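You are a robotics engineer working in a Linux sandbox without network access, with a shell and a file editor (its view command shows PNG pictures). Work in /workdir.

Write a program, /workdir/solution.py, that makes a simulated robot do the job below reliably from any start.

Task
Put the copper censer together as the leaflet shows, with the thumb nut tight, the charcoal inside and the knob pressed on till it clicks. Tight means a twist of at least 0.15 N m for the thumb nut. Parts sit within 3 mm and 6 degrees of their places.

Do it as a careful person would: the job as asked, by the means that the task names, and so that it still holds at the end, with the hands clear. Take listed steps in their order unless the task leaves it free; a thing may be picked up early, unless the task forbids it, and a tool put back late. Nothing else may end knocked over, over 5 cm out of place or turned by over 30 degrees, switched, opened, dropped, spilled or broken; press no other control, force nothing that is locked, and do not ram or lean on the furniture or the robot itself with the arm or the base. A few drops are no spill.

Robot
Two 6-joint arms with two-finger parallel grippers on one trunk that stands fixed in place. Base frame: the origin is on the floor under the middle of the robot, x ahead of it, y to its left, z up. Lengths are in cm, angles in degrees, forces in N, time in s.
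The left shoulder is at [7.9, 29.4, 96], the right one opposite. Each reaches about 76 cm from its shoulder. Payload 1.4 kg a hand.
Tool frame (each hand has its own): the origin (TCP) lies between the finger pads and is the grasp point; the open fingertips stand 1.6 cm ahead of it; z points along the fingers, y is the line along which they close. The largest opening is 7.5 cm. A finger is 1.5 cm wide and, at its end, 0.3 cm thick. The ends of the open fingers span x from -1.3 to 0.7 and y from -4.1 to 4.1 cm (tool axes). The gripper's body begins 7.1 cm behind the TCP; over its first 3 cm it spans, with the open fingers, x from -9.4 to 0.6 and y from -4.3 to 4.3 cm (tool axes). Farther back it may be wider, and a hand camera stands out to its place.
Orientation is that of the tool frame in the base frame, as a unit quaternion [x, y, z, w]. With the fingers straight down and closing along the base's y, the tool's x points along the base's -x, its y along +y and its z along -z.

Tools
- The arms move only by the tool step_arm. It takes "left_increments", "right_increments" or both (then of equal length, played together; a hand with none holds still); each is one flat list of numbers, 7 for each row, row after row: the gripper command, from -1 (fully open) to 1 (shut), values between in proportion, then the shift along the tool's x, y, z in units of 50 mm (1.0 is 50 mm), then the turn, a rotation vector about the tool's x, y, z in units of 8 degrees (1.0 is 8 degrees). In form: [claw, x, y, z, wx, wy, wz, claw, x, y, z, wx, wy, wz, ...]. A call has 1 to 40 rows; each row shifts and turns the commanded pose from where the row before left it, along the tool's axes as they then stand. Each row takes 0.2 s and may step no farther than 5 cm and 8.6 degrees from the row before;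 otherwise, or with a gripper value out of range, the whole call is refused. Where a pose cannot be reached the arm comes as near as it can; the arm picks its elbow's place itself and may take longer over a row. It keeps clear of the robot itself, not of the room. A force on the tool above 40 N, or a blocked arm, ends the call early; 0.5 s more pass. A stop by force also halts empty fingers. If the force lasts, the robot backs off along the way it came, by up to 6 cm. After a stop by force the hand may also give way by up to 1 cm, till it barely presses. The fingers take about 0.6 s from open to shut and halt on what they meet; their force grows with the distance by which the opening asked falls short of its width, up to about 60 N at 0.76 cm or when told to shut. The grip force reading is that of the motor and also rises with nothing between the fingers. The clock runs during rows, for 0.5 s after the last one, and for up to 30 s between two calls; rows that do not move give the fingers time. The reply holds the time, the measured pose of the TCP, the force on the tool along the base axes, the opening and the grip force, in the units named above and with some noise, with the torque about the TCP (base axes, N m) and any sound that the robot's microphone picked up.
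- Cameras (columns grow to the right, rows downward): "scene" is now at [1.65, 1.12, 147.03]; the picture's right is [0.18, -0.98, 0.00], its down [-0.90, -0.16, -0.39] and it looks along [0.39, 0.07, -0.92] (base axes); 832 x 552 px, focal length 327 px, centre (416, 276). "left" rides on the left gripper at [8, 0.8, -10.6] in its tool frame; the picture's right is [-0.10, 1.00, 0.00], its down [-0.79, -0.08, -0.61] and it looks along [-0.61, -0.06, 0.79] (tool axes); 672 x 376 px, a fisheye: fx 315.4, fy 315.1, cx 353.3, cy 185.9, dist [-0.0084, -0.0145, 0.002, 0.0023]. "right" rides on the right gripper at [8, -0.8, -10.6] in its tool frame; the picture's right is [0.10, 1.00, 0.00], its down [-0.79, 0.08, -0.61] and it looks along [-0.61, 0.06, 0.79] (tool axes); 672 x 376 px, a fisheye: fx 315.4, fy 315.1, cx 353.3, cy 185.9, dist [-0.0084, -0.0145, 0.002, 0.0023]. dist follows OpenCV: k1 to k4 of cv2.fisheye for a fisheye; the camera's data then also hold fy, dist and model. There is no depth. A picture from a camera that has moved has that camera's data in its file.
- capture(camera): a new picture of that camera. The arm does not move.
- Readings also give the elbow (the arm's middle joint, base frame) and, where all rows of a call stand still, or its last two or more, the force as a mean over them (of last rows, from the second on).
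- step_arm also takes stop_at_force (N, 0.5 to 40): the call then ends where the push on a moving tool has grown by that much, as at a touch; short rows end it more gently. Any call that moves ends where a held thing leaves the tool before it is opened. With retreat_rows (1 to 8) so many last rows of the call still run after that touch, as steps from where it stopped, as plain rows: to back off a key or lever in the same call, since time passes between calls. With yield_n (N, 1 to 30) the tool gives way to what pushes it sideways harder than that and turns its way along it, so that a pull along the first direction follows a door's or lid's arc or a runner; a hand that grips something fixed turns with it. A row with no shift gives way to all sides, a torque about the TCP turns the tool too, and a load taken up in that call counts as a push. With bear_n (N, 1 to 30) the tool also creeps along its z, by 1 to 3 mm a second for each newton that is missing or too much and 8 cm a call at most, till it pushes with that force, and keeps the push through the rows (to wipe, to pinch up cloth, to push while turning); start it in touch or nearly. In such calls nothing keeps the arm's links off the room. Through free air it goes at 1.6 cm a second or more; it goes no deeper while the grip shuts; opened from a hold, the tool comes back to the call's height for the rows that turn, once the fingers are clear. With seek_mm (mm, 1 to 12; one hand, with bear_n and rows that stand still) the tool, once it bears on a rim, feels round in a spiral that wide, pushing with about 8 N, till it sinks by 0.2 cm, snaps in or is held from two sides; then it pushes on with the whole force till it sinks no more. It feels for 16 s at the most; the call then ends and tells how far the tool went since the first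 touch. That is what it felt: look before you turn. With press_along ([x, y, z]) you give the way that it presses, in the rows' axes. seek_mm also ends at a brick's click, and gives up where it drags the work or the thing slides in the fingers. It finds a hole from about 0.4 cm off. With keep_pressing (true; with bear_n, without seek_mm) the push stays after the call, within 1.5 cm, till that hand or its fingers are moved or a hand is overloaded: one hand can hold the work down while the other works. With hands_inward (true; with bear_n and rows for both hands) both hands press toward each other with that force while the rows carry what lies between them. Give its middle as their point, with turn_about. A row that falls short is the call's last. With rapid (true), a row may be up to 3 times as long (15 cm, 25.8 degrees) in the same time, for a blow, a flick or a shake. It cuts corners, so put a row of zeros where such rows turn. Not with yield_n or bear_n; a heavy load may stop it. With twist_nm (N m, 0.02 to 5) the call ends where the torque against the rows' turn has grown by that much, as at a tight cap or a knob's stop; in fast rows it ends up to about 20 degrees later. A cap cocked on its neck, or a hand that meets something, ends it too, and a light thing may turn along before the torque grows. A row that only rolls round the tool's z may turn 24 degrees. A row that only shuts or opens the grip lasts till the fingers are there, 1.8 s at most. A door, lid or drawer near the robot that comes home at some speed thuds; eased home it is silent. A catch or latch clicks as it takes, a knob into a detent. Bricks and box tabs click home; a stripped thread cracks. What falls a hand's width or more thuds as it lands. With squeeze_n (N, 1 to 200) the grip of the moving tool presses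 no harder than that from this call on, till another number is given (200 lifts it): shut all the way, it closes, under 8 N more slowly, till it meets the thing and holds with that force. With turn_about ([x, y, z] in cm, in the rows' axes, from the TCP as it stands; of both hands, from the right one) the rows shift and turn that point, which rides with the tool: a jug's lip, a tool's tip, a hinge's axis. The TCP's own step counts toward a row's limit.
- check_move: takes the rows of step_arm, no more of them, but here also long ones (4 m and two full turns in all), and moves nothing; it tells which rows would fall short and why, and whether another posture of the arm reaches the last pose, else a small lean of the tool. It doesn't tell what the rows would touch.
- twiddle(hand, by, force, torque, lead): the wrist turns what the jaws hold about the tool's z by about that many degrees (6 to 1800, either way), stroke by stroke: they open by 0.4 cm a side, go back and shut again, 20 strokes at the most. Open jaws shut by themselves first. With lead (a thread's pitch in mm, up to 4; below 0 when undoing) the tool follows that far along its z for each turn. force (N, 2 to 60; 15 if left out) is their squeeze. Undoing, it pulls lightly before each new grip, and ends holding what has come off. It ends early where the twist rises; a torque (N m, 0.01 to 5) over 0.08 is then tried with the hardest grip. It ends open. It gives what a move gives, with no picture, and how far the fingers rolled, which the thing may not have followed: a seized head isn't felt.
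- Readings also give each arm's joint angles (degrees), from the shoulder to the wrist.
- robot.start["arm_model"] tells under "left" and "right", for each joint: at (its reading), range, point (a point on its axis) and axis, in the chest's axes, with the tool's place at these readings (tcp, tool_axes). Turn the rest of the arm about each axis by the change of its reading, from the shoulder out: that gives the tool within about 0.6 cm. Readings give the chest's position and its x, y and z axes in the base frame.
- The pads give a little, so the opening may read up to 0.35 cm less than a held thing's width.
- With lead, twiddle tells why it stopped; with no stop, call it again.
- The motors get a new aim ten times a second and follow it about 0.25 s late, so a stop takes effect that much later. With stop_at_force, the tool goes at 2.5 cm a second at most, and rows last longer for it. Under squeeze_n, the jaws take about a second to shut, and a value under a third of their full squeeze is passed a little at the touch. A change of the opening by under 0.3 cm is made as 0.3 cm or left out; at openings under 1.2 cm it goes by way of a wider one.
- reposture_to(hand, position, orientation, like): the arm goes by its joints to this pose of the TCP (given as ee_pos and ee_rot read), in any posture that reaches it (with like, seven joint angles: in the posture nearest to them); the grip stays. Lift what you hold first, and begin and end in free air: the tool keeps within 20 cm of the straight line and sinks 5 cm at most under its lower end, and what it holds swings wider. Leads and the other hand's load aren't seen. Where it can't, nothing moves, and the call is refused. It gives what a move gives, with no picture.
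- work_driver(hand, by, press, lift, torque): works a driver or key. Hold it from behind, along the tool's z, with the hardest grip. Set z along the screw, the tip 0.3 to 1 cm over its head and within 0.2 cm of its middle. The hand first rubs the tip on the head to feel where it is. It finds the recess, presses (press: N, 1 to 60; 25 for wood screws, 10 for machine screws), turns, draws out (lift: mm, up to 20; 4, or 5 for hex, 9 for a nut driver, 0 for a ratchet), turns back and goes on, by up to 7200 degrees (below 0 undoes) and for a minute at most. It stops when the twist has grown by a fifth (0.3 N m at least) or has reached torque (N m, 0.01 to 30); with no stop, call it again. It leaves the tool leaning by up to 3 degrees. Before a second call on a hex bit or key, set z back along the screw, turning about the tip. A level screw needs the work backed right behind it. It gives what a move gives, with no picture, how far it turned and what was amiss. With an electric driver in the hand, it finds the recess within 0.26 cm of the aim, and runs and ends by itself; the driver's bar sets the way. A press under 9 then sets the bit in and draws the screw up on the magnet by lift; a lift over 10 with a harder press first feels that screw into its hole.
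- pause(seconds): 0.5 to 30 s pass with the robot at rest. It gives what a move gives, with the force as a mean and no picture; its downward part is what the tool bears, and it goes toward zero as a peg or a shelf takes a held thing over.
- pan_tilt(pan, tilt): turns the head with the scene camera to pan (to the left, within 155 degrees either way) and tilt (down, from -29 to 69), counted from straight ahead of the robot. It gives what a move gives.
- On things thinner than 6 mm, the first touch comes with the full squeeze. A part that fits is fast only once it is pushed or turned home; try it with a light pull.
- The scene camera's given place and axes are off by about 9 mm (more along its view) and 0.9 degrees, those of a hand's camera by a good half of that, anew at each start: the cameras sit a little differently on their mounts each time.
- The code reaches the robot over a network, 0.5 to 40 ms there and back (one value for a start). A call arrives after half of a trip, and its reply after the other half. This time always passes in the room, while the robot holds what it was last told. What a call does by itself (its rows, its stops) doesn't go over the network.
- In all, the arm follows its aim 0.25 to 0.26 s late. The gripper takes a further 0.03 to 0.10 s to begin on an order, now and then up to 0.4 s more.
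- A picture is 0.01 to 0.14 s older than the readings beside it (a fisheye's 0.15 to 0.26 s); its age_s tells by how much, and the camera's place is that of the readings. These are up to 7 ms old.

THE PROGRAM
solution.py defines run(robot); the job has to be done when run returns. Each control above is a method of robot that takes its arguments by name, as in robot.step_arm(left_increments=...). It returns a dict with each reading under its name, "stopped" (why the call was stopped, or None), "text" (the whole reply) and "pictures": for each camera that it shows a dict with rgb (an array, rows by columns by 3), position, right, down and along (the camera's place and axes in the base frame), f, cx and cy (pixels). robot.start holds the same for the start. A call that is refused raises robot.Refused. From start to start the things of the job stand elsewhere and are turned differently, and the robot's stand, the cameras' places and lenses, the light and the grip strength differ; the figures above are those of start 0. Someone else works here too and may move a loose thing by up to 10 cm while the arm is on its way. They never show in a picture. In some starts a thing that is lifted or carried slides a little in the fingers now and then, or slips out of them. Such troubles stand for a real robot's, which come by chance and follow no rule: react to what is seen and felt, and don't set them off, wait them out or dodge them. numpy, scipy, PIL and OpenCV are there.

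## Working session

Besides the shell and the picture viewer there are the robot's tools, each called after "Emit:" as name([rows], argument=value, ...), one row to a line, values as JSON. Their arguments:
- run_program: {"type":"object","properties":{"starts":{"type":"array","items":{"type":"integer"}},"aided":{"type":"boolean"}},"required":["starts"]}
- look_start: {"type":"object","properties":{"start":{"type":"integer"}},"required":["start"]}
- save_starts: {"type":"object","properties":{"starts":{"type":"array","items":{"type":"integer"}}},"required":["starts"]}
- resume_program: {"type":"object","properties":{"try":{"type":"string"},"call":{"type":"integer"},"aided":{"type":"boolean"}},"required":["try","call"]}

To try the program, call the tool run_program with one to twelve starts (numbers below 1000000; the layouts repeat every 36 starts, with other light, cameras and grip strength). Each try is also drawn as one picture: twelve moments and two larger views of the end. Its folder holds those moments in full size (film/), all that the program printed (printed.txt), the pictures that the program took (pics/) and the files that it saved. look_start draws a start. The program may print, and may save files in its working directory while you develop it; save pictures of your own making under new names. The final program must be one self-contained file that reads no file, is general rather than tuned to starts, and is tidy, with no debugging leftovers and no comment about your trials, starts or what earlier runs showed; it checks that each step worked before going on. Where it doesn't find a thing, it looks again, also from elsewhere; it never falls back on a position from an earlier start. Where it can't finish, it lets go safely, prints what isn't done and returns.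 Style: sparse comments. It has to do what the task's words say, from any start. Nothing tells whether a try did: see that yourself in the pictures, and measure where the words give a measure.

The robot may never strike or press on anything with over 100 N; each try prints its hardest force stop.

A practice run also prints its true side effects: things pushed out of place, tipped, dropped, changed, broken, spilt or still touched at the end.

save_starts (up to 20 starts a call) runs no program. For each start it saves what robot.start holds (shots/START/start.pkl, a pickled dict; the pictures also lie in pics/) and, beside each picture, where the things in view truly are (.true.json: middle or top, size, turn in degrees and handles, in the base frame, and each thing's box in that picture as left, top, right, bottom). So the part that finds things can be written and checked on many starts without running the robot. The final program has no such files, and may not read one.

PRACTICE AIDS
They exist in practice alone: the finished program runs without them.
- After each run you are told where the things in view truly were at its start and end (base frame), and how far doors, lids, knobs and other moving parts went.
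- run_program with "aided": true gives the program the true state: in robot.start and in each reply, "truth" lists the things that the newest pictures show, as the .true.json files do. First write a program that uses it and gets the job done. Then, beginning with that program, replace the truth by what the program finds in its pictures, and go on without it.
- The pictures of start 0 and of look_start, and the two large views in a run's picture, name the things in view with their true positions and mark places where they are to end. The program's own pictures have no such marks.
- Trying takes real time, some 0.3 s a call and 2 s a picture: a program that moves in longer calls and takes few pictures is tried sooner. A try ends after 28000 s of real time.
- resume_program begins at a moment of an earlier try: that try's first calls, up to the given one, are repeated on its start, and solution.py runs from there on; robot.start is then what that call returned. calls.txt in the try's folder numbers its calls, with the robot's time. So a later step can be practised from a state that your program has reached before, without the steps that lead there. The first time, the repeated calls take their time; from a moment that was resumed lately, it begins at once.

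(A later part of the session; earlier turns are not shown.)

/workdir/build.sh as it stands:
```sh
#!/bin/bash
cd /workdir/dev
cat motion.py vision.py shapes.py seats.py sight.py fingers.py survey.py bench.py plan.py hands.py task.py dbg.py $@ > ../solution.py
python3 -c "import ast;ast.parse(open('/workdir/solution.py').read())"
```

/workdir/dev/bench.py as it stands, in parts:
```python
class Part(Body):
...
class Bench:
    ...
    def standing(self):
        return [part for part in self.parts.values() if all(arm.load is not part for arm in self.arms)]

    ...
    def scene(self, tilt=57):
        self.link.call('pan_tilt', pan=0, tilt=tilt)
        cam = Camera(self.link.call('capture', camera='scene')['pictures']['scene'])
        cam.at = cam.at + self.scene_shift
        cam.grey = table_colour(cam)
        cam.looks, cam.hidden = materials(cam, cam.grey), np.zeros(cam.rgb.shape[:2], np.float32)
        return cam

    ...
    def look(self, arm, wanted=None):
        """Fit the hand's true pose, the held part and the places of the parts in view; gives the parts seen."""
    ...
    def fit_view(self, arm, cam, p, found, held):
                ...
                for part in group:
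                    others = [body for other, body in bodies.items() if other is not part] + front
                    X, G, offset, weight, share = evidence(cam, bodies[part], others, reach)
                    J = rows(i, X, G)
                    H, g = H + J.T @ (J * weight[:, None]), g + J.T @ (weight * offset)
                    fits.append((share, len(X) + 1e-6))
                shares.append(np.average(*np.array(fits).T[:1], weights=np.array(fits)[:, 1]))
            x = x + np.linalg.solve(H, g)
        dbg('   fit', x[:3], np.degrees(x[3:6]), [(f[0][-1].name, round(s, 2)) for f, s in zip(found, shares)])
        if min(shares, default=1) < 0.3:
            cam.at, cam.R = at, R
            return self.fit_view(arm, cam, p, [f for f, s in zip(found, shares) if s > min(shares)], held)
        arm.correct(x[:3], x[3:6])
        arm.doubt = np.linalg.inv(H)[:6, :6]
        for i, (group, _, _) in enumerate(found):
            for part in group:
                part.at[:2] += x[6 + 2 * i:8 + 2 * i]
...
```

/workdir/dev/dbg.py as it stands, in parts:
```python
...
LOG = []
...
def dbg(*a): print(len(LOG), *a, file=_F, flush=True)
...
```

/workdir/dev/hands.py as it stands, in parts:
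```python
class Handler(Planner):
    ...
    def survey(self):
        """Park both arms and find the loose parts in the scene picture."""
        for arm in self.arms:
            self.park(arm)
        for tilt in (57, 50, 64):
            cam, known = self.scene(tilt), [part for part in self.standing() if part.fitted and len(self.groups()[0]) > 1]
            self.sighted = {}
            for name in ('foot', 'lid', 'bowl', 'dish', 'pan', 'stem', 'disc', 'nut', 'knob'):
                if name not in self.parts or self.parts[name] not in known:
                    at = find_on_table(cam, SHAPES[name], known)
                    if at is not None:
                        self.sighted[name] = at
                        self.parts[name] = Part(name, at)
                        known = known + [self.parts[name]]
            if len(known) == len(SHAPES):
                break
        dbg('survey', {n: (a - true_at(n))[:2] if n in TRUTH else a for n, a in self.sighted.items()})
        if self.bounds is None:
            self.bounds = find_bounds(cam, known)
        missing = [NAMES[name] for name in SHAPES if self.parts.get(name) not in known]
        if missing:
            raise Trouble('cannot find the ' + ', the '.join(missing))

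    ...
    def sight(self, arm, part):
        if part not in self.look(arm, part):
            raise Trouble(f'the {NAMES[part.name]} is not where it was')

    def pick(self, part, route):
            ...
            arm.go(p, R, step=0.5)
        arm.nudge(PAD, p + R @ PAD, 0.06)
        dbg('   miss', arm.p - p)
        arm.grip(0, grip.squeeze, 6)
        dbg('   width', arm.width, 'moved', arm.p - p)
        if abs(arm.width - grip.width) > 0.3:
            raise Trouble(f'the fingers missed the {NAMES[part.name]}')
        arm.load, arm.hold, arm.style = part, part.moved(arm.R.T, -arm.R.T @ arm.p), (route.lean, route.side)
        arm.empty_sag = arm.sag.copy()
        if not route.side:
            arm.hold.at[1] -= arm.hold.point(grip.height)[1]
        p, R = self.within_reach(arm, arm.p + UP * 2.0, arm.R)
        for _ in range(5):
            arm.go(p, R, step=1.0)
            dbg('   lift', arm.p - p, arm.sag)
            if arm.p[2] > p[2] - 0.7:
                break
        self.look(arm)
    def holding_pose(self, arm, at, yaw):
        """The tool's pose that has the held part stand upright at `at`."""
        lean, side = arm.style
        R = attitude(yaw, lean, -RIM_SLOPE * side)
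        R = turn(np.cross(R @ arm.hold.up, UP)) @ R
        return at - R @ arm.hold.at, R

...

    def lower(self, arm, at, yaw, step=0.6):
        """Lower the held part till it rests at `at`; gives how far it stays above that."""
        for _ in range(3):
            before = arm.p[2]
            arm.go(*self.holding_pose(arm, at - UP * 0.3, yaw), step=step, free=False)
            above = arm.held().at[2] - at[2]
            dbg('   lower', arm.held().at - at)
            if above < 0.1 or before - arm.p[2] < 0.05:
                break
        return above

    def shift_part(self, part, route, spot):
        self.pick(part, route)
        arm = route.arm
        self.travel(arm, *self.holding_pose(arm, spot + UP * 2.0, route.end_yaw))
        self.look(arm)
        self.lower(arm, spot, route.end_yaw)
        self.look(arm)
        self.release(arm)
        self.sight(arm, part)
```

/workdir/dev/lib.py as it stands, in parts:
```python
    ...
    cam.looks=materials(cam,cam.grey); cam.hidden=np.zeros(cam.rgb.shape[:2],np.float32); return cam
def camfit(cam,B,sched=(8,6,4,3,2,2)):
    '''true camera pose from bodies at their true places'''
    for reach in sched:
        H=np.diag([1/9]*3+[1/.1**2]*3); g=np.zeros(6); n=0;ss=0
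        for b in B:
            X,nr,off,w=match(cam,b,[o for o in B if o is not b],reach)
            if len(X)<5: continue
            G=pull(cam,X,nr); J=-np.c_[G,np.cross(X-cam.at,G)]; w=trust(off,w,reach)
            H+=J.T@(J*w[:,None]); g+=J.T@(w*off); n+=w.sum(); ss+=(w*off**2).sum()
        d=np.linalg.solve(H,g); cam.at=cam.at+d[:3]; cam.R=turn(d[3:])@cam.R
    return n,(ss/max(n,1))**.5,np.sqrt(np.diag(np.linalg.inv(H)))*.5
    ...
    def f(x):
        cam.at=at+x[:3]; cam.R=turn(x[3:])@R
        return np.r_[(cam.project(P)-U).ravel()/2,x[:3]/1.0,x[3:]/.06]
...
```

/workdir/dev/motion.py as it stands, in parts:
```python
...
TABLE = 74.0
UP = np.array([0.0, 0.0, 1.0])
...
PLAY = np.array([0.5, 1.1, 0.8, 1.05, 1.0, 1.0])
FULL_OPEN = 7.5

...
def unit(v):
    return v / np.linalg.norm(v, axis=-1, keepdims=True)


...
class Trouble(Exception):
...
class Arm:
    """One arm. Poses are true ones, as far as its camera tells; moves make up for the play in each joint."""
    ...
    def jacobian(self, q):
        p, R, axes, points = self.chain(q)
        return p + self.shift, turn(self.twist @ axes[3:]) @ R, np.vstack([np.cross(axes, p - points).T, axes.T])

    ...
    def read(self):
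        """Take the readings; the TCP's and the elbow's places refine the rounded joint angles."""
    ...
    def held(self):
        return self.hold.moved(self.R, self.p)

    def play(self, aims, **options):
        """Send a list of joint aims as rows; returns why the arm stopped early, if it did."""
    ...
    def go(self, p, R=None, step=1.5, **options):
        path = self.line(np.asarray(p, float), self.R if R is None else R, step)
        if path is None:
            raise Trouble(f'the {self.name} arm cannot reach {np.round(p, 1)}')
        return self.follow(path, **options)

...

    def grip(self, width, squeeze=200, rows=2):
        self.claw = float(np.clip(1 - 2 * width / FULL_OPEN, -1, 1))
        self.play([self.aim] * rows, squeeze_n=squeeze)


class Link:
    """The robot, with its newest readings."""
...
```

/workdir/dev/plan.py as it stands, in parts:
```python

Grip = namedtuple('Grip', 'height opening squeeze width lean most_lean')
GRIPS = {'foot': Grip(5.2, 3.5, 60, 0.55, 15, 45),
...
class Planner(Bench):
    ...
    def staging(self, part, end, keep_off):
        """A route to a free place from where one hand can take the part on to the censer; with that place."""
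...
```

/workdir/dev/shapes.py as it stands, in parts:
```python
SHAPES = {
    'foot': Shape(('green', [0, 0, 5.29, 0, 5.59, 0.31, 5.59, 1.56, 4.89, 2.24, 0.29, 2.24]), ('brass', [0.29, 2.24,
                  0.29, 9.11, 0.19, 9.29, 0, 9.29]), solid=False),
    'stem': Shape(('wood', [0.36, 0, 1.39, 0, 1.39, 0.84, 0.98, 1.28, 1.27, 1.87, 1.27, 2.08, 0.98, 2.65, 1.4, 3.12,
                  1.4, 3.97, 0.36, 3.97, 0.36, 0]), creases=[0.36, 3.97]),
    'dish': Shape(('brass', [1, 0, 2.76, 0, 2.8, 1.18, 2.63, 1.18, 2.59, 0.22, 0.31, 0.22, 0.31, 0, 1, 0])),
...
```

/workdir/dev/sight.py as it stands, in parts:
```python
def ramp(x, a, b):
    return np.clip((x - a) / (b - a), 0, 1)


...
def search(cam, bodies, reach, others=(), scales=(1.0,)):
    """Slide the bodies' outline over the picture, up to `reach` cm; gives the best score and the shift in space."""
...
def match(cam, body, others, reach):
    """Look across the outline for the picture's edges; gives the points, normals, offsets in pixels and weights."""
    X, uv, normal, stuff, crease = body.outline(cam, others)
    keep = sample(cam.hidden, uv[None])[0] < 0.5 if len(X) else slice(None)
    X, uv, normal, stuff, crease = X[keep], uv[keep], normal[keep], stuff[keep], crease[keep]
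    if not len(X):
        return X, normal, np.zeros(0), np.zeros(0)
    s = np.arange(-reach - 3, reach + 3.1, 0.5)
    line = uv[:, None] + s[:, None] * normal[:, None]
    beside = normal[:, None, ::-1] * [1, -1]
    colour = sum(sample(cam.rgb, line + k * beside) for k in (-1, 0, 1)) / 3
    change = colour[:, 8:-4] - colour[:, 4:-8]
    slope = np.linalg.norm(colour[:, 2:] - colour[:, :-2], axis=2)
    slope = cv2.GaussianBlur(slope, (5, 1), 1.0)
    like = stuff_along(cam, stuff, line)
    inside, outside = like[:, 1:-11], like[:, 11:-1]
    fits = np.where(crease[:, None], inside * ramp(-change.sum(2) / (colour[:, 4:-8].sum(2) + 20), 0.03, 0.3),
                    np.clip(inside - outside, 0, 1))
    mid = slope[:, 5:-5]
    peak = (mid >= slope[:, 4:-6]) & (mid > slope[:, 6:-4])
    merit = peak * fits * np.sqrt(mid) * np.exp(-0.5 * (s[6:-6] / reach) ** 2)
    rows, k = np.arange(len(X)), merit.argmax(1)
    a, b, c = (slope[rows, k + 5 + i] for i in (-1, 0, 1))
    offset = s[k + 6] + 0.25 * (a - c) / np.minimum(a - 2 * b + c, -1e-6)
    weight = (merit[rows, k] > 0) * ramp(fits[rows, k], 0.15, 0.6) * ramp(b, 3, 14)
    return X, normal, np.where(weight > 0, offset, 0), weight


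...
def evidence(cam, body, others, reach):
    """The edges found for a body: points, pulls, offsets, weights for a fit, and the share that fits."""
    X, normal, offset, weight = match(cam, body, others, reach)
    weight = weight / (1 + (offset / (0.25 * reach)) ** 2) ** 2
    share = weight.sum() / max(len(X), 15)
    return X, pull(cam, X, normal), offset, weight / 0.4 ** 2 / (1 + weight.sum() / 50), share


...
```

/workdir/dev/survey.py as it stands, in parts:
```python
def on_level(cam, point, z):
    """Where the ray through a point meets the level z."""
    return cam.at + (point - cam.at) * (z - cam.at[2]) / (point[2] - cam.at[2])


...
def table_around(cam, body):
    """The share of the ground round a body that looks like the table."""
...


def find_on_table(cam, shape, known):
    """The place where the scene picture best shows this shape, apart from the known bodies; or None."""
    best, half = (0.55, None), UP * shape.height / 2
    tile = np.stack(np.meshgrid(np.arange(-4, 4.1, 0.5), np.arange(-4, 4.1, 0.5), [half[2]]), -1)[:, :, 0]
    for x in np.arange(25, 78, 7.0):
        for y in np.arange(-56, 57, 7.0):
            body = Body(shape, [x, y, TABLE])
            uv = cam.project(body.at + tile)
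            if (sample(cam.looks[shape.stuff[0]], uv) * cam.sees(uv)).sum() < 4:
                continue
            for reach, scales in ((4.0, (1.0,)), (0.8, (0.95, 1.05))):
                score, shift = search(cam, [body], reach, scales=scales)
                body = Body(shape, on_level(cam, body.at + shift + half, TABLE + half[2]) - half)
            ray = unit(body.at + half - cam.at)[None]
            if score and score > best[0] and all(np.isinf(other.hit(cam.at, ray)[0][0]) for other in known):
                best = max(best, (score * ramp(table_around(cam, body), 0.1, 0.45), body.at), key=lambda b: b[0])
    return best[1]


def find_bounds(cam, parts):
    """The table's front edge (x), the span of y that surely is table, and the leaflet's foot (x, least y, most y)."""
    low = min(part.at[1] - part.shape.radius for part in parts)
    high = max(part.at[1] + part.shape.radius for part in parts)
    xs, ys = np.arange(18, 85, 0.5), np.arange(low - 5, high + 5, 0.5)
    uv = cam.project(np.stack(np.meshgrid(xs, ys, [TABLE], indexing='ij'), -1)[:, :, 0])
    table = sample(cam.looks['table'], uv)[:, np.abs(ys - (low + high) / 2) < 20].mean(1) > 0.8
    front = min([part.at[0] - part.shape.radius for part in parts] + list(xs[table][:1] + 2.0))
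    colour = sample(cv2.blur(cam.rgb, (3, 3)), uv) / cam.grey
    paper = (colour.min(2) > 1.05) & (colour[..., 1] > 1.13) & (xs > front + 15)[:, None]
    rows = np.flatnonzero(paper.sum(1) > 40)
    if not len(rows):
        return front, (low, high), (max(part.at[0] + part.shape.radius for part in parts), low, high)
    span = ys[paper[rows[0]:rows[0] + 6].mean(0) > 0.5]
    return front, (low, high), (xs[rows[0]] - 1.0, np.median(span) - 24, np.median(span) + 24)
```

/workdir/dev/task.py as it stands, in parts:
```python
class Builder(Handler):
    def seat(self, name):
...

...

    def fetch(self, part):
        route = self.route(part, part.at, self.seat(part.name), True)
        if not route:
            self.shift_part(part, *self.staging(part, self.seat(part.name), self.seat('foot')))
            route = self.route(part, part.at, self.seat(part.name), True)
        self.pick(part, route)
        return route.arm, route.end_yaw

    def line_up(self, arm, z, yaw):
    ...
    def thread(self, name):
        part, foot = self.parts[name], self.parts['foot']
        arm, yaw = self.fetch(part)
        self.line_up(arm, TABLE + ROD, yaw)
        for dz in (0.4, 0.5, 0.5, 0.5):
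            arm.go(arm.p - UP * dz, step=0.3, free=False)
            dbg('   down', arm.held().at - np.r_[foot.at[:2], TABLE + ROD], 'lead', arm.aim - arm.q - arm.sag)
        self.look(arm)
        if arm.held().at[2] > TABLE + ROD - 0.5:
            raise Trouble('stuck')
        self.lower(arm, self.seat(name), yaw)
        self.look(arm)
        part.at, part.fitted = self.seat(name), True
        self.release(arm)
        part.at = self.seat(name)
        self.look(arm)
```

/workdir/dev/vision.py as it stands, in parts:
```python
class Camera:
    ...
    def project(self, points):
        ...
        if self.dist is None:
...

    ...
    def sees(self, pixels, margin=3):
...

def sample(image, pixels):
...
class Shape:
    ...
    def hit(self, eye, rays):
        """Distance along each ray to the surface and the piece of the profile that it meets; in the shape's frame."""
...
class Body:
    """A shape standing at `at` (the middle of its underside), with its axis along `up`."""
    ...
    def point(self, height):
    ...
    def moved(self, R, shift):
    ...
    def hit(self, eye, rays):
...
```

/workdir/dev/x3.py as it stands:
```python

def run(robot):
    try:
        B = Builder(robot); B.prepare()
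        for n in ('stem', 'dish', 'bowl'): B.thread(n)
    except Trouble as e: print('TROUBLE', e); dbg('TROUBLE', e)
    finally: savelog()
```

Emit:
run_program(starts=[32], aided=true)

```text
start 32: the program ran to its end; ended at 86 s after 39 calls; force stops 0; side effects: none; picture: runs/009_start32/film.png
truly, at the start (base frame, cm): onyx censer foot middle [49.3, -2.3, 78.7], turned -26.0 degrees; turned stem middle [37.2, 25.1, 76.0], turned -97.0 degrees; brass ash dish middle [40.1, 10.9, 74.6], turned -162.0 degrees; copper bowl middle [57.2, 16.6, 76.5], turned -3.0 degrees; iron fire pan middle [41.2, -20.0, 75.6], turned 174.0 degrees; charcoal disc middle [51.2, -19.5, 74.6], turned -118.0 degrees; pierced lid middle [55.8, -30.7, 77.2], turned -43.0 degrees; thumb nut middle [34.1, -22.6, 74.7], turned -8.0 degrees; wooden knob middle [48.6, 15.1, 75.2], turned -136.0 degrees
truly, at the end (base frame, cm): onyx censer foot middle [39.2, -4.1, 78.7], turned -20.0 degrees; turned stem middle [42.9, 19.1, 76.0], turned -95.0 degrees; brass ash dish middle [40.1, 10.9, 74.6], turned -162.0 degrees; copper bowl middle [57.2, 16.6, 76.5], turned -3.0 degrees; iron fire pan middle [41.2, -20.0, 75.6], turned 174.0 degrees; charcoal disc middle [51.2, -19.5, 74.6], turned -118.0 degrees; pierced lid middle [55.8, -30.7, 77.2], turned -43.0 degrees; thumb nut middle [34.1, -22.6, 74.7], turned -8.0 degrees; wooden knob middle [48.6, 15.1, 75.2], turned -136.0 degrees
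TROUBLE the stem is not where it was
```

```bash
cd /workdir; grep -v search runs/009_start32/dbg.txt | cut -c1-330; ls runs/009_start32/*.jpg
```

```text
4 survey {'foot': array([ 0.31, -0.45]), 'lid': array([ 0.36, -0.85]), 'bowl': array([-0.16, -0.24]), 'dish': array([-0.32, -0.59]), 'pan': array([-0.1 , -0.93]), 'stem': array([-0.48, -0.24]), 'disc': array([ 0.07, -0.91]), 'nut': array([-0.06, -1.03]), 'knob': array([-0.21, -0.44])}
4 travel left [38.01  7.16 93.  ] z 93.0 margin 5.0 30
5    at [-0.44 -0.18 -0.46] [-0.43  1.15 -1.09] sag [-0.   -0.01 -0.31  0.2   0.2   0.28]
6    fit [-0.07 -0.31  0.54] [-0.7  -2.61  0.6 ] [('foot', np.float64(0.36)), ('bowl', np.float64(0.46)), ('dish', np.float64(0.83)), ('pan', np.float64(0.74)), ('nut', np.float64(0.53)), ('knob', np.float64(0.78))]
6 LOOK left p [37.5   6.67 93.09] shift [-0.07 -0.31  0.54] twist [-2.55  1.07  0.33] foot[ 0.08 -0.14] bowl[ 0.32 -0.06] dish[0.2  0.05] pan[-0.3  -0.22] nut[-0.36 -0.09] knob[0.27 0.03] 
6 travel left [ 20.  50. 100.] z 93.0863681987554 margin 6.5 23
7    at [-0.37  0.19  0.39] [0.37 0.8  1.46] sag [ 0.25 -0.07  0.39 -0.52 -0.59 -0.3 ]
7 travel right [ 38.01 -10.84  93.  ] z 93.0 margin 4.9 28
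8    at [-0.08  0.33 -0.23] [0.43 0.81 0.8 ] sag [-0.08 -0.2   0.12  0.07  0.13  0.48]
9    fit [-0.16 -0.05  0.39] [ 1.87 -1.08 -1.39] [('foot', np.float64(0.45)), ('lid', np.float64(0.64)), ('dish', np.float64(0.62)), ('pan', np.float64(0.83)), ('disc', np.float64(0.84))]
9 LOOK right p [ 37.77 -10.56  93.16] shift [-0.16 -0.05  0.39] twist [-1.94 -0.64  1.62] foot[ 0.12 -0.14] lid[-0.04 -0.37] dish[ 0.17 -0.01] pan[-0.14 -0.19] disc[ 0.02 -0.34] 
9 travel right [ 20. -50. 100.] z 93.158153074934 margin 6.4 21
10    at [-0.25  0.15  0.13] [-0.35  0.01 -1.22] sag [-0.    0.37 -0.15 -0.03 -0.22 -0.24]
10 bounds (np.float64(31.96412510954456), array([-36.01,  26.74]), array([ 64.46, -26.76,  21.24])) [-0.04  0.49  0.  ]
10 site [39.05 -4.42 74.  ]
10 PICK foot (15, 0, np.float64(32.394847490974186), np.float64(37.732136691650204)) right
10 travel right [49.2  -2.58 88.56] z 88.55592582628907 margin 3.1 33
11    at [-0.65  0.04 -0.05] [-0.09  1.5   1.14] sag [-0.13  0.25  0.04 -1.02 -0.22  0.29]
12    fit [ 0.12 -0.16 -0.19] [ 0.45 -0.01 -0.1 ] [('foot', np.float64(0.44)), ('bowl', np.float64(0.47)), ('dish', np.float64(0.62)), ('stem', np.float64(0.65)), ('knob', np.float64(0.82))]
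12 LOOK right p [48.67 -2.71 88.32] shift [-0.04 -0.21  0.2 ] twist [-2.19 -0.99  1.79] foot[ 0.02 -0.09] bowl[0.28 0.09] dish[0.06 0.09] stem[0.1  0.53] knob[0.14 0.13] 
14    fit [-0.    0.05 -0.08] [0.01 0.28 0.14] [('foot', np.float64(0.45)), ('bowl', np.float64(0.25)), ('dish', np.float64(0.59)), ('stem', np.float64(0.6)), ('knob', np.float64(0.88))]
14    fit [-0.01  0.04 -0.08] [0.   0.25 0.05] [('foot', np.float64(0.45)), ('dish', np.float64(0.58)), ('stem', np.float64(0.6)), ('knob', np.float64(0.88))]
14 LOOK right p [49.46 -2.21 85.  ] shift [-0.05 -0.18  0.12] twist [-1.98 -1.13  1.77] foot[ 0.   -0.13] dish[0.07 0.07] stem[0.17 0.49] knob[0.17 0.05] 
16    fit [-0.01 -0.04  0.03] [ 0.19 -0.39 -0.11] [('foot', np.float64(0.47)), ('bowl', np.float64(0.25)), ('dish', np.float64(0.44)), ('stem', np.float64(0.56)), ('knob', np.float64(0.88))]
16    fit [ 0.01 -0.    0.03] [ 0.12 -0.31 -0.07] [('foot', np.float64(0.48)), ('dish', np.float64(0.43)), ('stem', np.float64(0.56)), ('knob', np.float64(0.86))]
16 LOOK right p [49.37 -2.4  80.68] shift [-0.04 -0.18  0.15] twist [-2.31 -1.06  1.82] foot[-0.04 -0.13] dish[0.05 0.03] stem[0.12 0.48] knob[0.14 0.09] 
16    miss [0.33 0.17 0.51]
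20    miss [ 0.04  0.03 -0.26]
21    width 0.57 moved [ 0.07  0.01 -0.26]
22    lift [-0.73 -0.45 -1.02] [-0.09 -0.85  0.18 -0.6   0.01 -0.13]
23    lift [-0.29 -0.19 -0.97] [-0.09 -1.57  0.03 -0.57  0.03 -0.13]
24    lift [-0.09 -0.13 -0.93] [-0.09 -2.29 -0.06 -0.57  0.03  0.09]
25    lift [-0.34 -0.13 -0.83] [-0.09 -2.96 -0.07 -0.75  0.09 -0.27]
26    lift [-0.02 -0.11 -0.78] [-0.09 -3.57 -0.13 -0.44 -0.04  0.07]
27    hold 0.44 [-0.02  0.01 -0.05] [ 0.01 -0.03 -0.  ]
27    fit [-0.07 -0.01 -0.06] [-0.73  0.46  0.11] [('bowl', np.float64(0.23)), ('dish', np.float64(0.58)), ('stem', np.float64(0.56)), ('disc', np.float64(0.93)), ('knob', np.float64(0.87))]
27    fit [-0.05 -0.02 -0.06] [-0.6   0.23  0.08] [('dish', np.float64(0.57)), ('stem', np.float64(0.55)), ('disc', np.float64(0.95)), ('knob', np.float64(0.85))]
27 LOOK right p [49.04 -2.68 81.07] shift [-0.09 -0.19  0.09] twist [-1.79 -0.7   1.67] dish[0.18 0.18] stem[0.23 0.51] disc[ 0.16 -0.46] knob[0.33 0.26] held foot at [49.15 -2.69 75.21] up [0.51 1.11] tilt 1.2/1 err [-0.01 -0.2   0.25]
27 travel right [38.9  -4.54 81.86] z 83.06569754031442 margin 0.5 19
28    at [-0.16 -0.13  0.53] [ 0.54 -0.27  0.59] sag [-0.01 -2.61 -0.83 -0.32 -0.04  0.07]
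29    hold 0.37 [-0.03  0.    0.02] [ 0.58 -0.41 -0.15]
29    hold again 0.9959426522254944 0.37 [-0.03  0.01  0.03] [ 0.67 -0.47 -0.17]
29    fit [-0.01  0.06  0.13] [-0.03 -0.2   0.13] [('dish', np.float64(0.71)), ('pan', np.float64(0.97)), ('stem', np.float64(0.47)), ('disc', np.float64(0.91)), ('knob', np.float64(0.91))]
29 LOOK right p [38.73 -4.61 82.52] shift [-0.1  -0.14  0.22] twist [-1.93 -0.59  1.51] dish[0.21 0.03] pan[-0.04 -0.25] stem[0.28 0.43] disc[ 0.07 -0.36] knob[0.36 0.1 ] held foot at [38.95 -4.41 76.65] up [-0.68 -1.21] tilt 1.4/1 err [-0.   -0.21  0.09]
30    lower [0.13 0.16 0.35]
31    lower [0.29 0.12 0.38]
32    hold 0.4 [ 0.01 -0.01 -0.03] [-0.33  0.35  0.08]
32    hold again 0.9944121837615967 0.4 [ 0.01 -0.01 -0.03] [-0.34  0.4   0.09]
32    fit [-0.02  0.02 -0.03] [0.1  0.2  0.01] [('dish', np.float64(0.73)), ('pan', np.float64(0.92)), ('stem', np.float64(0.43)), ('disc', np.float64(0.89)), ('knob', np.float64(0.86))]
32 LOOK right p [39.09 -4.38 80.22] shift [-0.12 -0.12  0.19] twist [-1.84 -0.78  1.55] dish[ 0.24 -0.01] pan[ 0.02 -0.28] stem[0.31 0.36] disc[ 0.13 -0.39] knob[0.39 0.05] held foot at [39.3  -4.28 74.37] up [-0.58  0.04] tilt 0.6/1 err [ 0.06 -0.18  0.11]
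36    fit [ 0.03  0.05 -0.11] [ 0.2  -0.15  0.18] [('foot', np.float64(0.42)), ('bowl', np.float64(0.33)), ('dish', np.float64(0.68)), ('pan', np.float64(0.97)), ('stem', np.float64(0.53)), ('disc', np.float64(0.81)), ('knob', np.float64(0.84))]
36 LOOK right p [38.66 -4.81 85.59] shift [-0.09 -0.07  0.08] twist [-2.08 -0.89  1.38] foot[ 0.1  -0.25] bowl[ 0.35 -0.11] dish[ 0.21 -0.13] pan[-0.08 -0.27] stem[0.27 0.18] disc[ 0.03 -0.38] knob[ 0.32 -0.09] 
36 PICK stem (15, 0, np.float64(-8.52509076369496), np.float64(-45.88328564819638)) left
36 travel right [ 20. -50. 100.] z 87.59447217906934 margin 0.3 24
37    at [-0.18  0.18  0.3 ] [-0.67 -0.87 -1.29] sag [ 0.13  0.22 -0.21 -0.08  0.01 -0.85]
37 travel left [37.22 25.32 83.24] z 83.23592582628906 margin 3.3 21
38    at [-0.05 -0.39 -0.21] [-0.62 -0.21 -2.55] sag [-0.02 -0.12  0.03  0.06  0.21  1.06]
39    fit [0.06 0.27 0.05] [ 0.17 -0.17  0.8 ] [('foot', np.float64(0.25)), ('bowl', np.float64(0.36)), ('dish', np.float64(0.64))]
39    fit [ 0.15  0.31 -0.13] [-0.56 -0.13  0.71] [('bowl', np.float64(0.4)), ('dish', np.float64(0.71))]
39 LOOK left p [37.32 25.24 82.89] shift [ 0.08 -0.    0.41] twist [-2.79  0.7   1.13] bowl[ 0.19 -0.19] dish[ 0.22 -0.34] 
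39 TROUBLE the stem is not where it was
runs/009_start32/look006.jpg
runs/009_start32/look009.jpg
runs/009_start32/look012.jpg
runs/009_start32/look014.jpg
runs/009_start32/look016.jpg
runs/009_start32/look027.jpg
runs/009_start32/look029.jpg
runs/009_start32/look032.jpg
runs/009_start32/look036.jpg
runs/009_start32/look039.jpg
```

```bash
cd /workdir; cat > dev/looks.py <<'E'
import sys,glob
from PIL import Image, ImageDraw
run=sys.argv[1]; ns=sys.argv[2].split(','); crop=tuple(int(v) for v in sys.argv[3].split(',')) if len(sys.argv)>3 else None
cols=int(sys.argv[4]) if len(sys.argv)>4 else 2; sc=float(sys.argv[5]) if len(sys.argv)>5 else 1
ims=[]
for n in ns:
    im=Image.open(f'/workdir/runs/{run}/look{int(n):03d}.jpg')
    if crop: im=im.crop(crop)
    if sc!=1: im=im.resize((int(im.width*sc),int(im.height*sc)),Image.LANCZOS)
    ImageDraw.Draw(im).text((3,3),n,fill=(255,255,0)); ims.append(im)
w,h=ims[0].size; W=Image.new('RGB',(w*min(cols,len(ims)),h*((len(ims)+cols-1)//cols)))
for k,i in enumerate(ims): W.paste(i,((k%cols)*w,(k//cols)*h))
W.save('/workdir/pics/m1.png')
E
python3 dev/looks.py 009_start32 14,39 0,0,1344,752 1
cat > /tmp/a.py <<'E'
exec(open('/workdir/dev/lib.py').read())
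class FakeRobot:
    def __init__(s,st): s.start=pickle.load(open(f'shots/{st}/start.pkl','rb'))
L=Link(FakeRobot(32)); a=L.arms[1]
log=pickle.load(open('runs/009_start32/log.pkl','rb'))
for l in log[10:37]:
    if l['control']!='step_arm': continue
    r=l['reply']; A=l['arms']['right']; p,R,J=a.jacobian(A['q'])
    w=np.r_[r['right_wrist_force'],r['right_ft_torque']]; tau=J[:3].T@w[:3]/100+J[3:].T@w[3:]
    print(l['n'],'z %.2f'%A['p'][2],'aim-q',A['aim']-A['q'],'F',w[:3],'tau',tau,'lever',J[2])
E
python3 /tmp/a.py
```

```text
11 z 88.51 aim-q [ 0.31  1.3  -0.68 -0.39 -0.26 -0.49] F [-7.  -5.4 -1.3] tau [-0.43  1.33  2.11  2.16  0.15  0.03] lever [  0.   -48.82 -25.44  -0.59   0.08  -0.01]
13 z 85.08 aim-q [ 0.43 -1.04  0.07 -0.15  0.92  0.71] F [5.3 2.5 0.5] tau [-0.34 -0.88 -1.51 -1.41  0.09 -0.08] lever [  0.   -49.74 -26.65  -1.44   0.32  -0.08]
15 z 80.65 aim-q [ 0.36  1.12  1.32 -1.1   0.87 -0.52] F [1.3 0.6 1.5] tau [-0.16 -0.88 -0.71 -0.29 -0.01  0.06] lever [  0.   -49.54 -26.31  -1.35   0.49  -0.13]
17 z 80.07 aim-q [ 0.32  0.84  1.38 -0.77 -0.93  0.68] F [0.7 0.7 1.2] tau [ 0.14 -0.72 -0.56 -0.22  0.04 -0.04] lever [  0.   -49.36 -26.    -1.1    0.33  -0.08]
18 z 79.92 aim-q [0.32 0.81 1.13 0.04 0.87 0.57] F [-3.5 -3.5  0.9] tau [-0.49  0.27  1.08  1.1   0.12 -0.08] lever [  0.   -48.66 -25.28  -0.41   0.45  -0.12]
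19 z 79.89 aim-q [ 0.29  0.79  1.1  -1.39  0.8   0.56] F [-3.9 -3.4  1. ] tau [-0.34  0.42  1.28  1.32  0.08 -0.08] lever [  0.   -48.92 -25.54  -0.67   0.47  -0.12]
20 z 79.91 aim-q [ 0.3   0.79  1.11 -1.29  0.76  0.52] F [-2.1 -1.5  1.8] tau [-0.01 -0.4   0.34  0.68 -0.04 -0.05] lever [  0.   -49.23 -25.85  -0.97   0.48  -0.12]
21 z 79.91 aim-q [ 0.3   0.84  1.02 -1.17  0.65  0.48] F [-0.1 -1.3  2.3] tau [-0.44 -0.89 -0.26  0.28 -0.12 -0.08] lever [  0.   -49.24 -25.88  -1.01   0.51  -0.13]
22 z 80.89 aim-q [ 0.3  -2.24 -0.75  0.16  0.74  0.49] F [ 0.2 -0.1 -6.9] tau [-0.1   3.33  1.71 -0.02 -0.06  0.01] lever [  0.   -48.39 -25.03  -0.01   0.49  -0.13]
23 z 80.94 aim-q [ 0.32 -2.98 -0.83 -1.61  1.03  0.41] F [-2.6 -1.4 -6. ] tau [ 0.17  3.43  2.39  0.8  -0.11 -0.04] lever [  0.   -48.9  -25.52  -0.5    0.5   -0.13]
24 z 80.98 aim-q [ 0.33 -3.7  -0.9  -1.18  0.91 -0.82] F [-2.5 -2.4 -6.9] tau [-0.39  3.91  2.71  0.88 -0.    0.04] lever [  0.   -49.1  -25.72  -0.69   0.56  -0.15]
25 z 81.08 aim-q [ 0.32 -4.35 -0.87  0.22 -0.88  0.57] F [ 1.2  0.  -7.3] tau [-0.32  3.32  1.49 -0.31  0.18 -0.05] lever [  0.   -48.88 -25.52  -0.48   0.44  -0.12]
26 z 81.13 aim-q [ 0.3  -4.94 -0.95 -1.36  0.9  -0.78] F [ 2.   0.5 -7.5] tau [-0.38  3.44  1.45 -0.37  0.04  0.04] lever [  0.   -49.17 -25.82  -0.78   0.6   -0.15]
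28 z 82.39 aim-q [ 0.53 -1.1  -0.33 -1.31 -0.6  -0.31] F [ 1.   0.2 -4.3] tau [-0.22  1.66  0.8  -0.08  0.11  0.  ] lever [  0.   -39.61 -24.25  -1.46   0.33  -0.08]
30 z 80.22 aim-q [ 0.5  -0.51 -1.73 -1.57  1.03  0.83] F [-4.  -3.5 -5.4] tau [-0.07  3.09  3.28  1.44 -0.05 -0.05] lever [  0.   -39.94 -23.31  -1.2    0.44  -0.11]
31 z 80.25 aim-q [ 0.48 -0.51 -1.69 -1.43  0.83 -0.46] F [-3.3 -2.8 -4. ] tau [-0.11  2.39  2.61  1.2   0.    0.03] lever [  0.   -40.03 -23.4   -1.28   0.55  -0.14]
33 z 80.00 aim-q [ 0.07 -0.45  0.44  0.04  0.11 -0.17] F [-0.7 -1.1 -1.7] tau [-0.23  0.98  0.94  0.42 -0.03  0.04] lever [  0.   -39.92 -23.19  -1.14   0.52  -0.13]
34 z 80.00 aim-q [ 0.06 -0.45  0.43  0.04  0.11 -0.17] F [ 0.7  0.  -0.2] tau [-0.2  -0.   -0.15 -0.13  0.02  0.01] lever [  0.   -39.92 -23.19  -1.14   0.52  -0.13]
35 z 85.70 aim-q [ 0.06 -2.16 -0.73  0.73  0.09 -0.12] F [-0.5 -0.1 -2.6] tau [ 0.12  1.04  0.74  0.09 -0.05 -0.01] lever [  0.   -39.37 -24.4   -0.43   0.53  -0.13]
37 z 100.30 aim-q [-0.28 -0.45  0.41  1.02 -0.95 -0.15] F [ 3.  -2.4  2. ] tau [ 0.23 -0.35 -1.4  -1.   -0.13  0.07] lever [ -0.   -22.17 -26.61  -1.52   0.26  -0.07]
```

View /workdir/pics/m1.png

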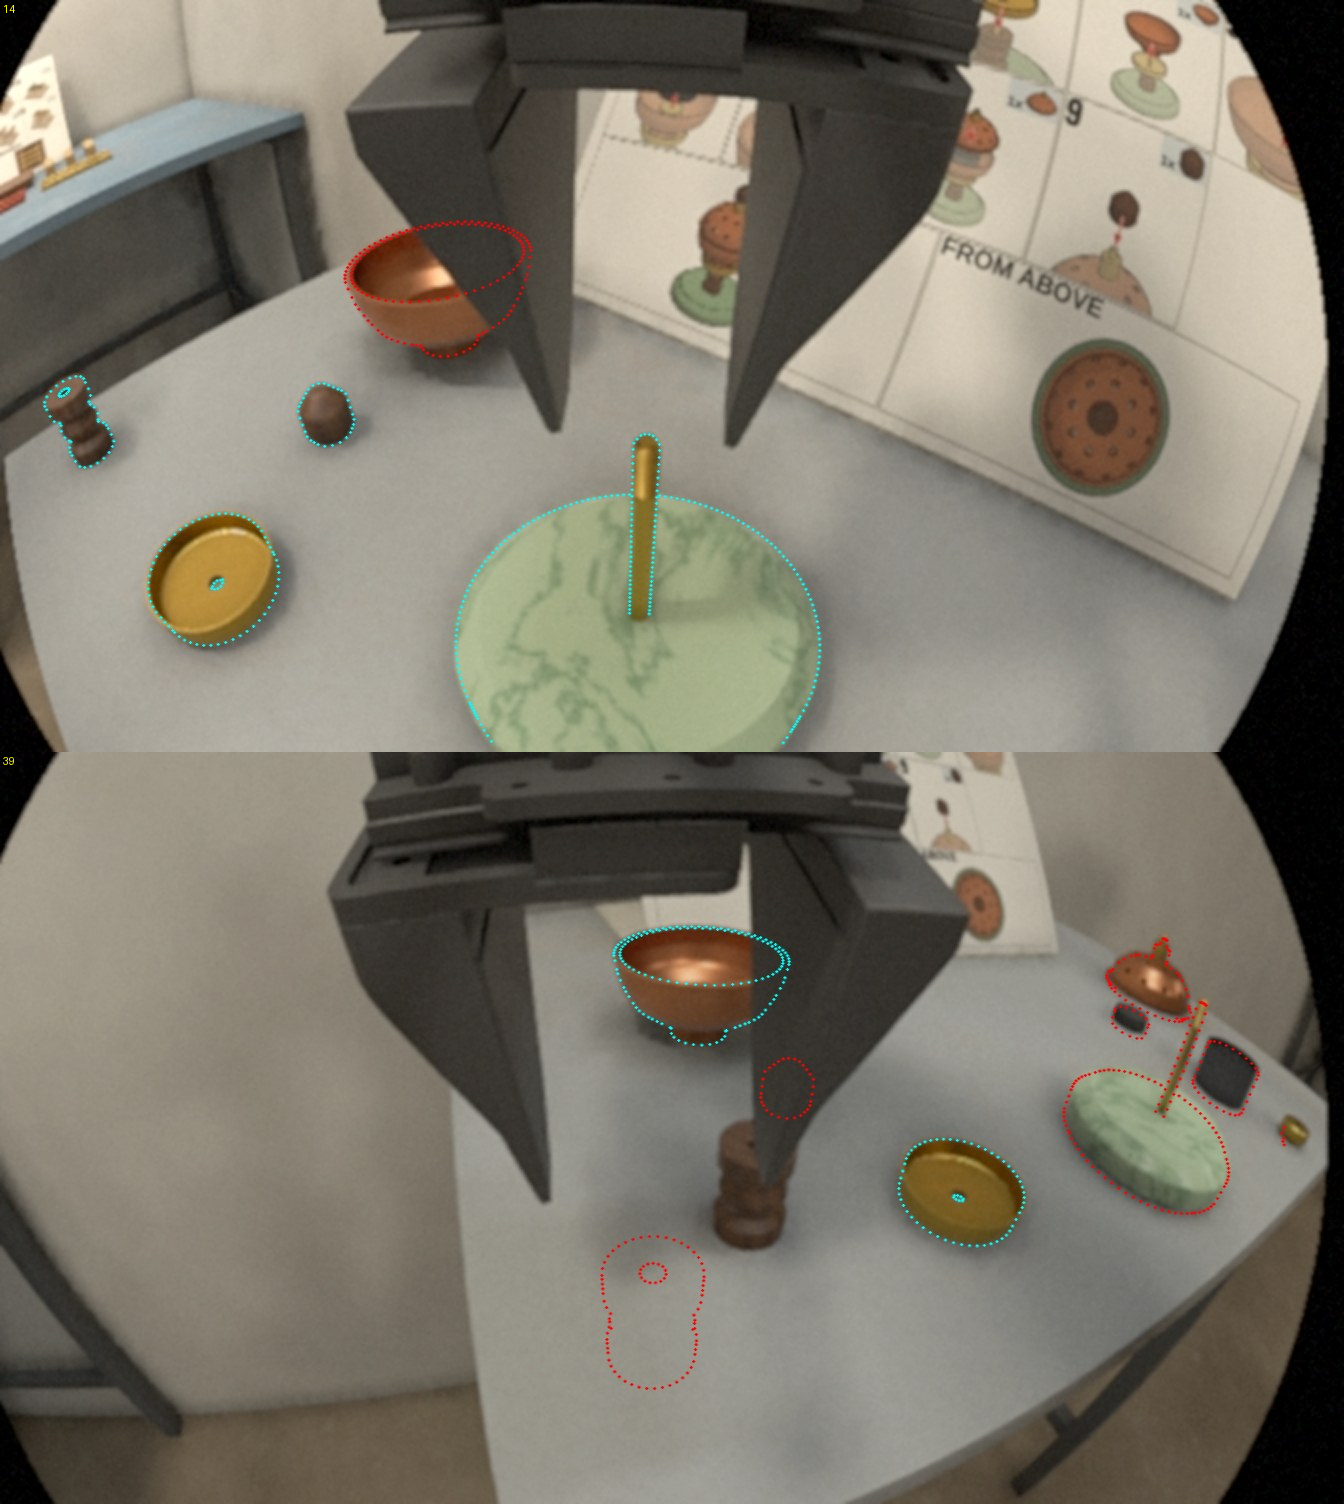

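```bash
cd /workdir; cat > /tmp/a.py <<'E'
exec(open('/workdir/dev/lib.py').read())
log=pickle.load(open('runs/009_start32/log.pkl','rb'))
for l in log[20:36]:
    if l['control']!='step_arm': continue
    r=l['reply']; A=l['arms']['right']
    print(l['n'],'t',r['t'],len(l['args']['right_increments'])//7,'q',A['q'],'aim',A['aim'],r['right_gripper_force'])
print(log[24]['reply']['text'])
E
python3 /tmp/a.py
```

```text
21 t 54.6 6 q [33.2  62.23 50.98 54.05 91.71 -0.31] aim [33.5  63.07 52.   52.88 92.36  0.17] 56.7
22 t 56.0 4 q [33.19 62.22 48.71 58.68 91.62 -0.31] aim [33.5  59.98 47.96 58.84 92.36  0.17] 56.9
23 t 57.1 3 q [33.18 62.28 48.5  57.68 91.69 -0.23] aim [33.5  59.3  47.67 56.07 92.72  0.17] 57.2
24 t 58.3 3 q [33.19 62.28 48.43 57.3  91.82 -0.63] aim [33.52 58.58 47.53 56.12 92.74 -1.44] 56.5
25 t 59.6 3 q [33.21 62.21 48.3  57.99 91.62  0.2 ] aim [33.52 57.86 47.43 58.21 90.74  0.78] 56.8
26 t 60.7 3 q [33.21 62.13 48.38 57.28 91.9  -0.8 ] aim [33.51 57.19 47.43 55.92 92.8  -1.58] 56.6
28 t 65.7 20 q [38.31 35.55 93.58 37.06 90.71 -1.71] aim [38.84 34.45 93.25 35.75 90.1  -2.02] 56.6
30 t 68.1 8 q [38.5  39.02 93.48 34.31 91.38 -0.7 ] aim [39.   38.5  91.74 32.74 92.41  0.12] 57.3
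31 t 69.2 3 q [38.53 39.01 93.44 34.16 91.58 -1.41] aim [39.01 38.5  91.75 32.73 92.41 -1.88] 57.0
33 t 70.6 3 q [38.37 39.29 93.47 34.18 91.48 -1.37] aim [38.44 38.84 93.91 34.22 91.59 -1.54] 57.1
34 t 72.6 4 q [38.38 39.3  93.48 34.18 91.48 -1.37] aim [38.44 38.84 93.91 34.22 91.59 -1.54] 0.1
35 t 75.3 11 q [38.38 34.54 87.3  46.79 91.5  -1.43] aim [38.44 32.38 86.57 47.52 91.59 -1.54] 0.0
t: 59.6
left_ee_pos: [19.52, 50.33, 99.71]
left_ee_rot: [-0.468, 0.878, 0.047, 0.093]
left_wrist_force: [1.3, 1.7, 0.9]
left_ft_torque: [0.03, -0.02, -0.01]
left_gripper_width: 7.5
left_gripper_force: 0.0
left_joint angles: [-56.5, -7.4, 0.0, 106.7, 68.7, 89.8, -0.4]
left_elbow: [5.2, 28.8, 122.2]
right_ee_pos: [48.81, -2.51, 80.93]
right_ee_rot: [-0.281, 0.954, 0.015, 0.1]
right_wrist_force: [1.2, 0.0, -7.3]
right_ft_torque: [-0.04, -0.14, 0.01]
right_gripper_width: 0.57
right_gripper_force: 56.8
right_joint angles: [33.2, 62.2, 0.0, 48.3, 58.0, 91.6, 0.2]
right_elbow: [27.2, -16.1, 108.32]
right joints allow a turn about the tool's z of: [120.0, -120.0]
chest position: [0.0, -0.0, 96.01]
chest axes: [[1.0, 0.0, -0.0001], [0.0, 1.0, 0.0], [0.0001, 0.0, 1.0]]
head pan, tilt: [-0.1, 57.0]
```

```bash
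cd /workdir; python3 - <<'E'
import re
def sub(f,a,b,n=1):
    s=open(f).read(); assert a in s,(f,a); open(f,'w').write(s.replace(a,b) if n==0 else s.replace(a,b,n))
sub('dev/sight.py','return X, normal, np.zeros(0), np.zeros(0)','return X, normal, np.zeros(0), np.zeros(0), crease')
sub('dev/sight.py','return X, normal, np.where(weight > 0, offset, 0), weight','return X, normal, np.where(weight > 0, offset, 0), weight, crease')
sub('dev/sight.py','''    X, normal, offset, weight = match(cam, body, others, reach)
    weight = weight / (1 + (offset / (0.25 * reach)) ** 2) ** 2
    share = weight.sum() / max(len(X), 15)
''','''    X, normal, offset, weight, crease = match(cam, body, others, reach)
    share = ((weight > 0.05) & (np.abs(offset) < 1.0))[~crease].sum() / max((~crease).sum(), 15)
    weight = weight / (1 + (offset / (0.25 * reach)) ** 2) ** 2
''')
sub('dev/sight.py','ramp(b, 3, 14)','ramp(b, 2, 9)')
sub('dev/lib.py','X,nr,off,w=match(','X,nr,off,w,_=match(')
sub('dev/lib.py','def camfit(','def trust(offset, weight, reach): return weight / (1 + (offset / (0.22 * reach)) ** 2) ** 2\ndef camfit(')
sub('dev/plan.py',"Grip = namedtuple('Grip', 'height opening squeeze width lean most_lean')","Grip = namedtuple('Grip', 'height opening squeeze width weight lean most_lean')")
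s=open('dev/plan.py').read()
for n,w in dict(foot=8,stem=0.2,dish=0.5,bowl=1.5,nut=0.5,pan=0.8,disc=0.1,lid=1.5,knob=0.1).items():
    s=re.sub(r"('%s': Grip\([^,]+,[^,]+,[^,]+,[^,]+,)"%n, r"\1 %s,"%w, s)
open('dev/plan.py','w').write(s)
sub('dev/hands.py','''        arm.empty_sag = arm.sag.copy()
''','''        arm.empty_sag, arm.sag = arm.sag, arm.sag + GIVE * arm.jacobian(arm.q)[2][2] * grip.weight
''')
sub('dev/motion.py','FULL_OPEN =','GIVE = np.array([0, 0.009, 0.005, 0.02, 0.03, 0.03])\nFULL_OPEN =')
sub('dev/motion.py','''    def grip(self''','''    def push(self, way, rows=2, **options):
        """Move the aim by `way`, whatever the arm does: it gives way, so this sets how hard it presses."""
        step = np.degrees(np.linalg.solve(self.jacobian(self.q)[2], np.r_[way, 0, 0, 0]))
        return self.play([self.aim + step * (k + 1) / rows for k in range(rows)], **options)

    def grip(self''')
s=open('dev/hands.py').read()
a=s.index('    def lower('); b=s.index('    def shift_part')
s=s[:a]+'''    def lower(self, arm, at, yaw, step=0.6, pushes=4):
        """Lower the held part till it rests at `at`; gives how far it stays above that."""
        arm.go(*self.holding_pose(arm, at - UP * 0.15, yaw), step=step, free=False)
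        for _ in range(pushes):
            dbg('   lower', arm.held().at - at)
            if arm.held().at[2] < at[2] + 0.05:
                break
            arm.push(-0.4 * UP)
        return arm.held().at[2] - at[2]

'''+s[b:]
a=s.index("            cam, known = self.scene(tilt)"); b=s.index("        dbg('survey'")
s=s[:a]+'''            cam, known, self.sighted = self.scene(tilt), [], {}
            stack = [part for part in self.standing() if part.fitted] or [Part('foot', TABLE * UP)]
            loose = [[Part(name, TABLE * UP)] for name in ('lid', 'bowl', 'dish', 'pan', 'stem', 'disc', 'nut', 'knob')
                     if name not in self.parts or not self.parts[name].fitted]
            for group in [stack] + loose:
                at = find_on_table(cam, group, known)
                if at is not None:
                    self.sighted[group[0].name], shift = at, at - group[0].at
                    for part in group:
                        part.at, part.doubt = part.at + shift, 2.0 if self.bounds is None else 1.0
                        self.parts[part.name] = part
                    known += group
            if len(known) == len(SHAPES):
                break
'''+s[b:]
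open('dev/hands.py','w').write(s)
s=open('dev/survey.py').read()
a=s.index('def find_on_table'); b=s.index('def find_bounds')
s=s[:a]+'''def find_on_table(cam, group, known):
    """Where the scene picture best shows a group of bodies (the first on the table), apart from known ones."""
    base = group[0]
    best, half = (0.55 if base.shape.solid else 0.4, None), UP * np.mean([b.point(b.shape.height / 2)[2] - TABLE for b in group])
    tile = np.stack(np.meshgrid(np.arange(-4, 4.1, 0.5), np.arange(-4, 4.1, 0.5), [min(half[2], 2.5)]), -1)[:, :, 0]
    for x in np.arange(25, 78, 7.0):
        for y in np.arange(-56, 57, 7.0):
            at = np.array([x, y, TABLE])
            uv = cam.project(at + tile)
            if (sample(cam.looks[base.shape.stuff[0]], uv) * cam.sees(uv)).sum() < 4:
                continue
            for reach, scales in ((4.0, (1.0,)), (0.8, (0.95, 1.05))):
                score, shift = search(cam, [b.moved(np.eye(3), at - base.at) for b in group], reach, scales=scales)
                at = on_level(cam, at + shift + half, TABLE + half[2]) - half
            ray = unit(at + half - cam.at)[None]
            if score and score > best[0] and all(np.isinf(other.hit(cam.at, ray)[0][0]) for other in known):
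                score *= ramp(table_around(cam, Body(base.shape, at)), 0.1, 0.45)
                best = max(best, (score, at), key=lambda b: b[0])
    return best[1]


'''+s[b:]
open('dev/survey.py','w').write(s)
sub('dev/bench.py','''        return [part for part in self.parts.values() if all(arm.load is not part for arm in self.arms)]''','''        parts = [self.parts[name] for name in SHAPES if name in self.parts]
        return [part for part in parts if all(arm.load is not part for arm in self.arms)]''')
sub('dev/task.py','''    def fetch(self, part):
        route = self.route(part, part.at, self.seat(part.name), True)
        if not route:
            self.shift_part(part, *self.staging(part, self.seat(part.name), self.seat('foot')))
            route = self.route(part, part.at, self.seat(part.name), True)
        self.pick(part, route)
        return route.arm, route.end_yaw
''','''    def fetch(self, name):
        for _ in range(4):
            try:
                part = self.parts[name]
                route = self.route(part, part.at, self.seat(part.name), True)
                if not route:
                    self.shift_part(part, *self.staging(part, self.seat(part.name), self.seat('foot')))
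                    route = self.route(part, part.at, self.seat(part.name), True)
                self.pick(part, route)
                return route.arm, route.end_yaw
            except Trouble as trouble:
                dbg('RETRY', trouble)
                self.survey()
        raise Trouble('no fetch')
''')
sub('dev/task.py','''        part, foot = self.parts[name], self.parts['foot']
        arm, yaw = self.fetch(part)
''','''        arm, yaw = self.fetch(name)
        part, foot = self.parts[name], self.parts['foot']
''')
sub('dev/task.py','''        for dz in (0.4, 0.5, 0.5, 0.5):
            arm.go(arm.p - UP * dz, step=0.3, free=False)
''','''        checkpoint(self)
        for dz in (0.4, 0.4, 0.4, 0.4, 0.4):
            arm.push(-UP * dz)
''')
sub('dev/task.py','''        part.at = self.seat(name)
        self.look(arm)''','''        part.at = self.seat(name)
        self.look(arm)
        checkpoint(self)''')
sub('dev/bench.py',"[(f[0][-1].name, round(s, 2)) for f, s in zip(found, shares)]","' '.join(f'{f[0][-1].name}:{s:.2f}' for f, s in zip(found, shares))")
E
cat >> dev/dbg.py <<'E'
def checkpoint(B):
    d = dict(B={k: v for k, v in B.__dict__.items() if k not in ('link', 'arms', 'parts')},
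             parts={n: {k: v for k, v in p.__dict__.items() if k != 'shape'} for n, p in B.parts.items()},
             arms=[{k: (v.name if k == 'load' and v else (v.at, v.up) if k == 'hold' and v else v) for k, v in a.__dict__.items() if k not in ('link', 'view')} for a in B.arms])
    pickle.dump(d, open(f'ckpt{len(LOG):03d}.pkl', 'wb')); dbg('CHECKPOINT')
def restore(robot):
    import base64
    d = pickle.loads(base64.b64decode(CKPT)); B = Builder.__new__(Builder); B.__dict__.update(d['B'])
    L = B.link = Link.__new__(Link); L.robot, L.state = robot, robot.start
    B.parts = {}
    for n, v in d['parts'].items(): B.parts[n] = Part(n, v['at']); B.parts[n].__dict__.update(v)
    B.arms = L.arms = []
    for v in d['arms']:
        a = Arm.__new__(Arm); a.__dict__.update(v); a.link = L; B.arms.append(a)
        if a.load: a.load = B.parts[a.load]; a.hold = Body(a.load.shape, *a.hold)
    LOG.extend([{}]*CKPT_N)
    return B
E
cat > dev/mkres.py <<'E'
import sys,base64
run,n=sys.argv[1],int(sys.argv[2])
open('/workdir/dev/ck.py','w').write(f"\nCKPT_N = {n}\nCKPT = {base64.b64encode(open(f'/workdir/runs/{run}/ckpt{n:03d}.pkl','rb').read())!r}\n")
E
./build.sh x3.py; head -12 runs/009_start32/calls.txt; tail -3 runs/009_start32/calls.txt
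```

```text
1 3.2 s step_arm
2 8.5 s step_arm
3 9.6 s pan_tilt
4 9.6 s capture
5 17.9 s step_arm
6 17.9 s capture
7 23.7 s step_arm
8 30.1 s step_arm
9 30.1 s capture
10 35.4 s step_arm
11 43.0 s step_arm
12 43.0 s capture
37 81.1 s step_arm
38 86.3 s step_arm
39 86.3 s capture
```

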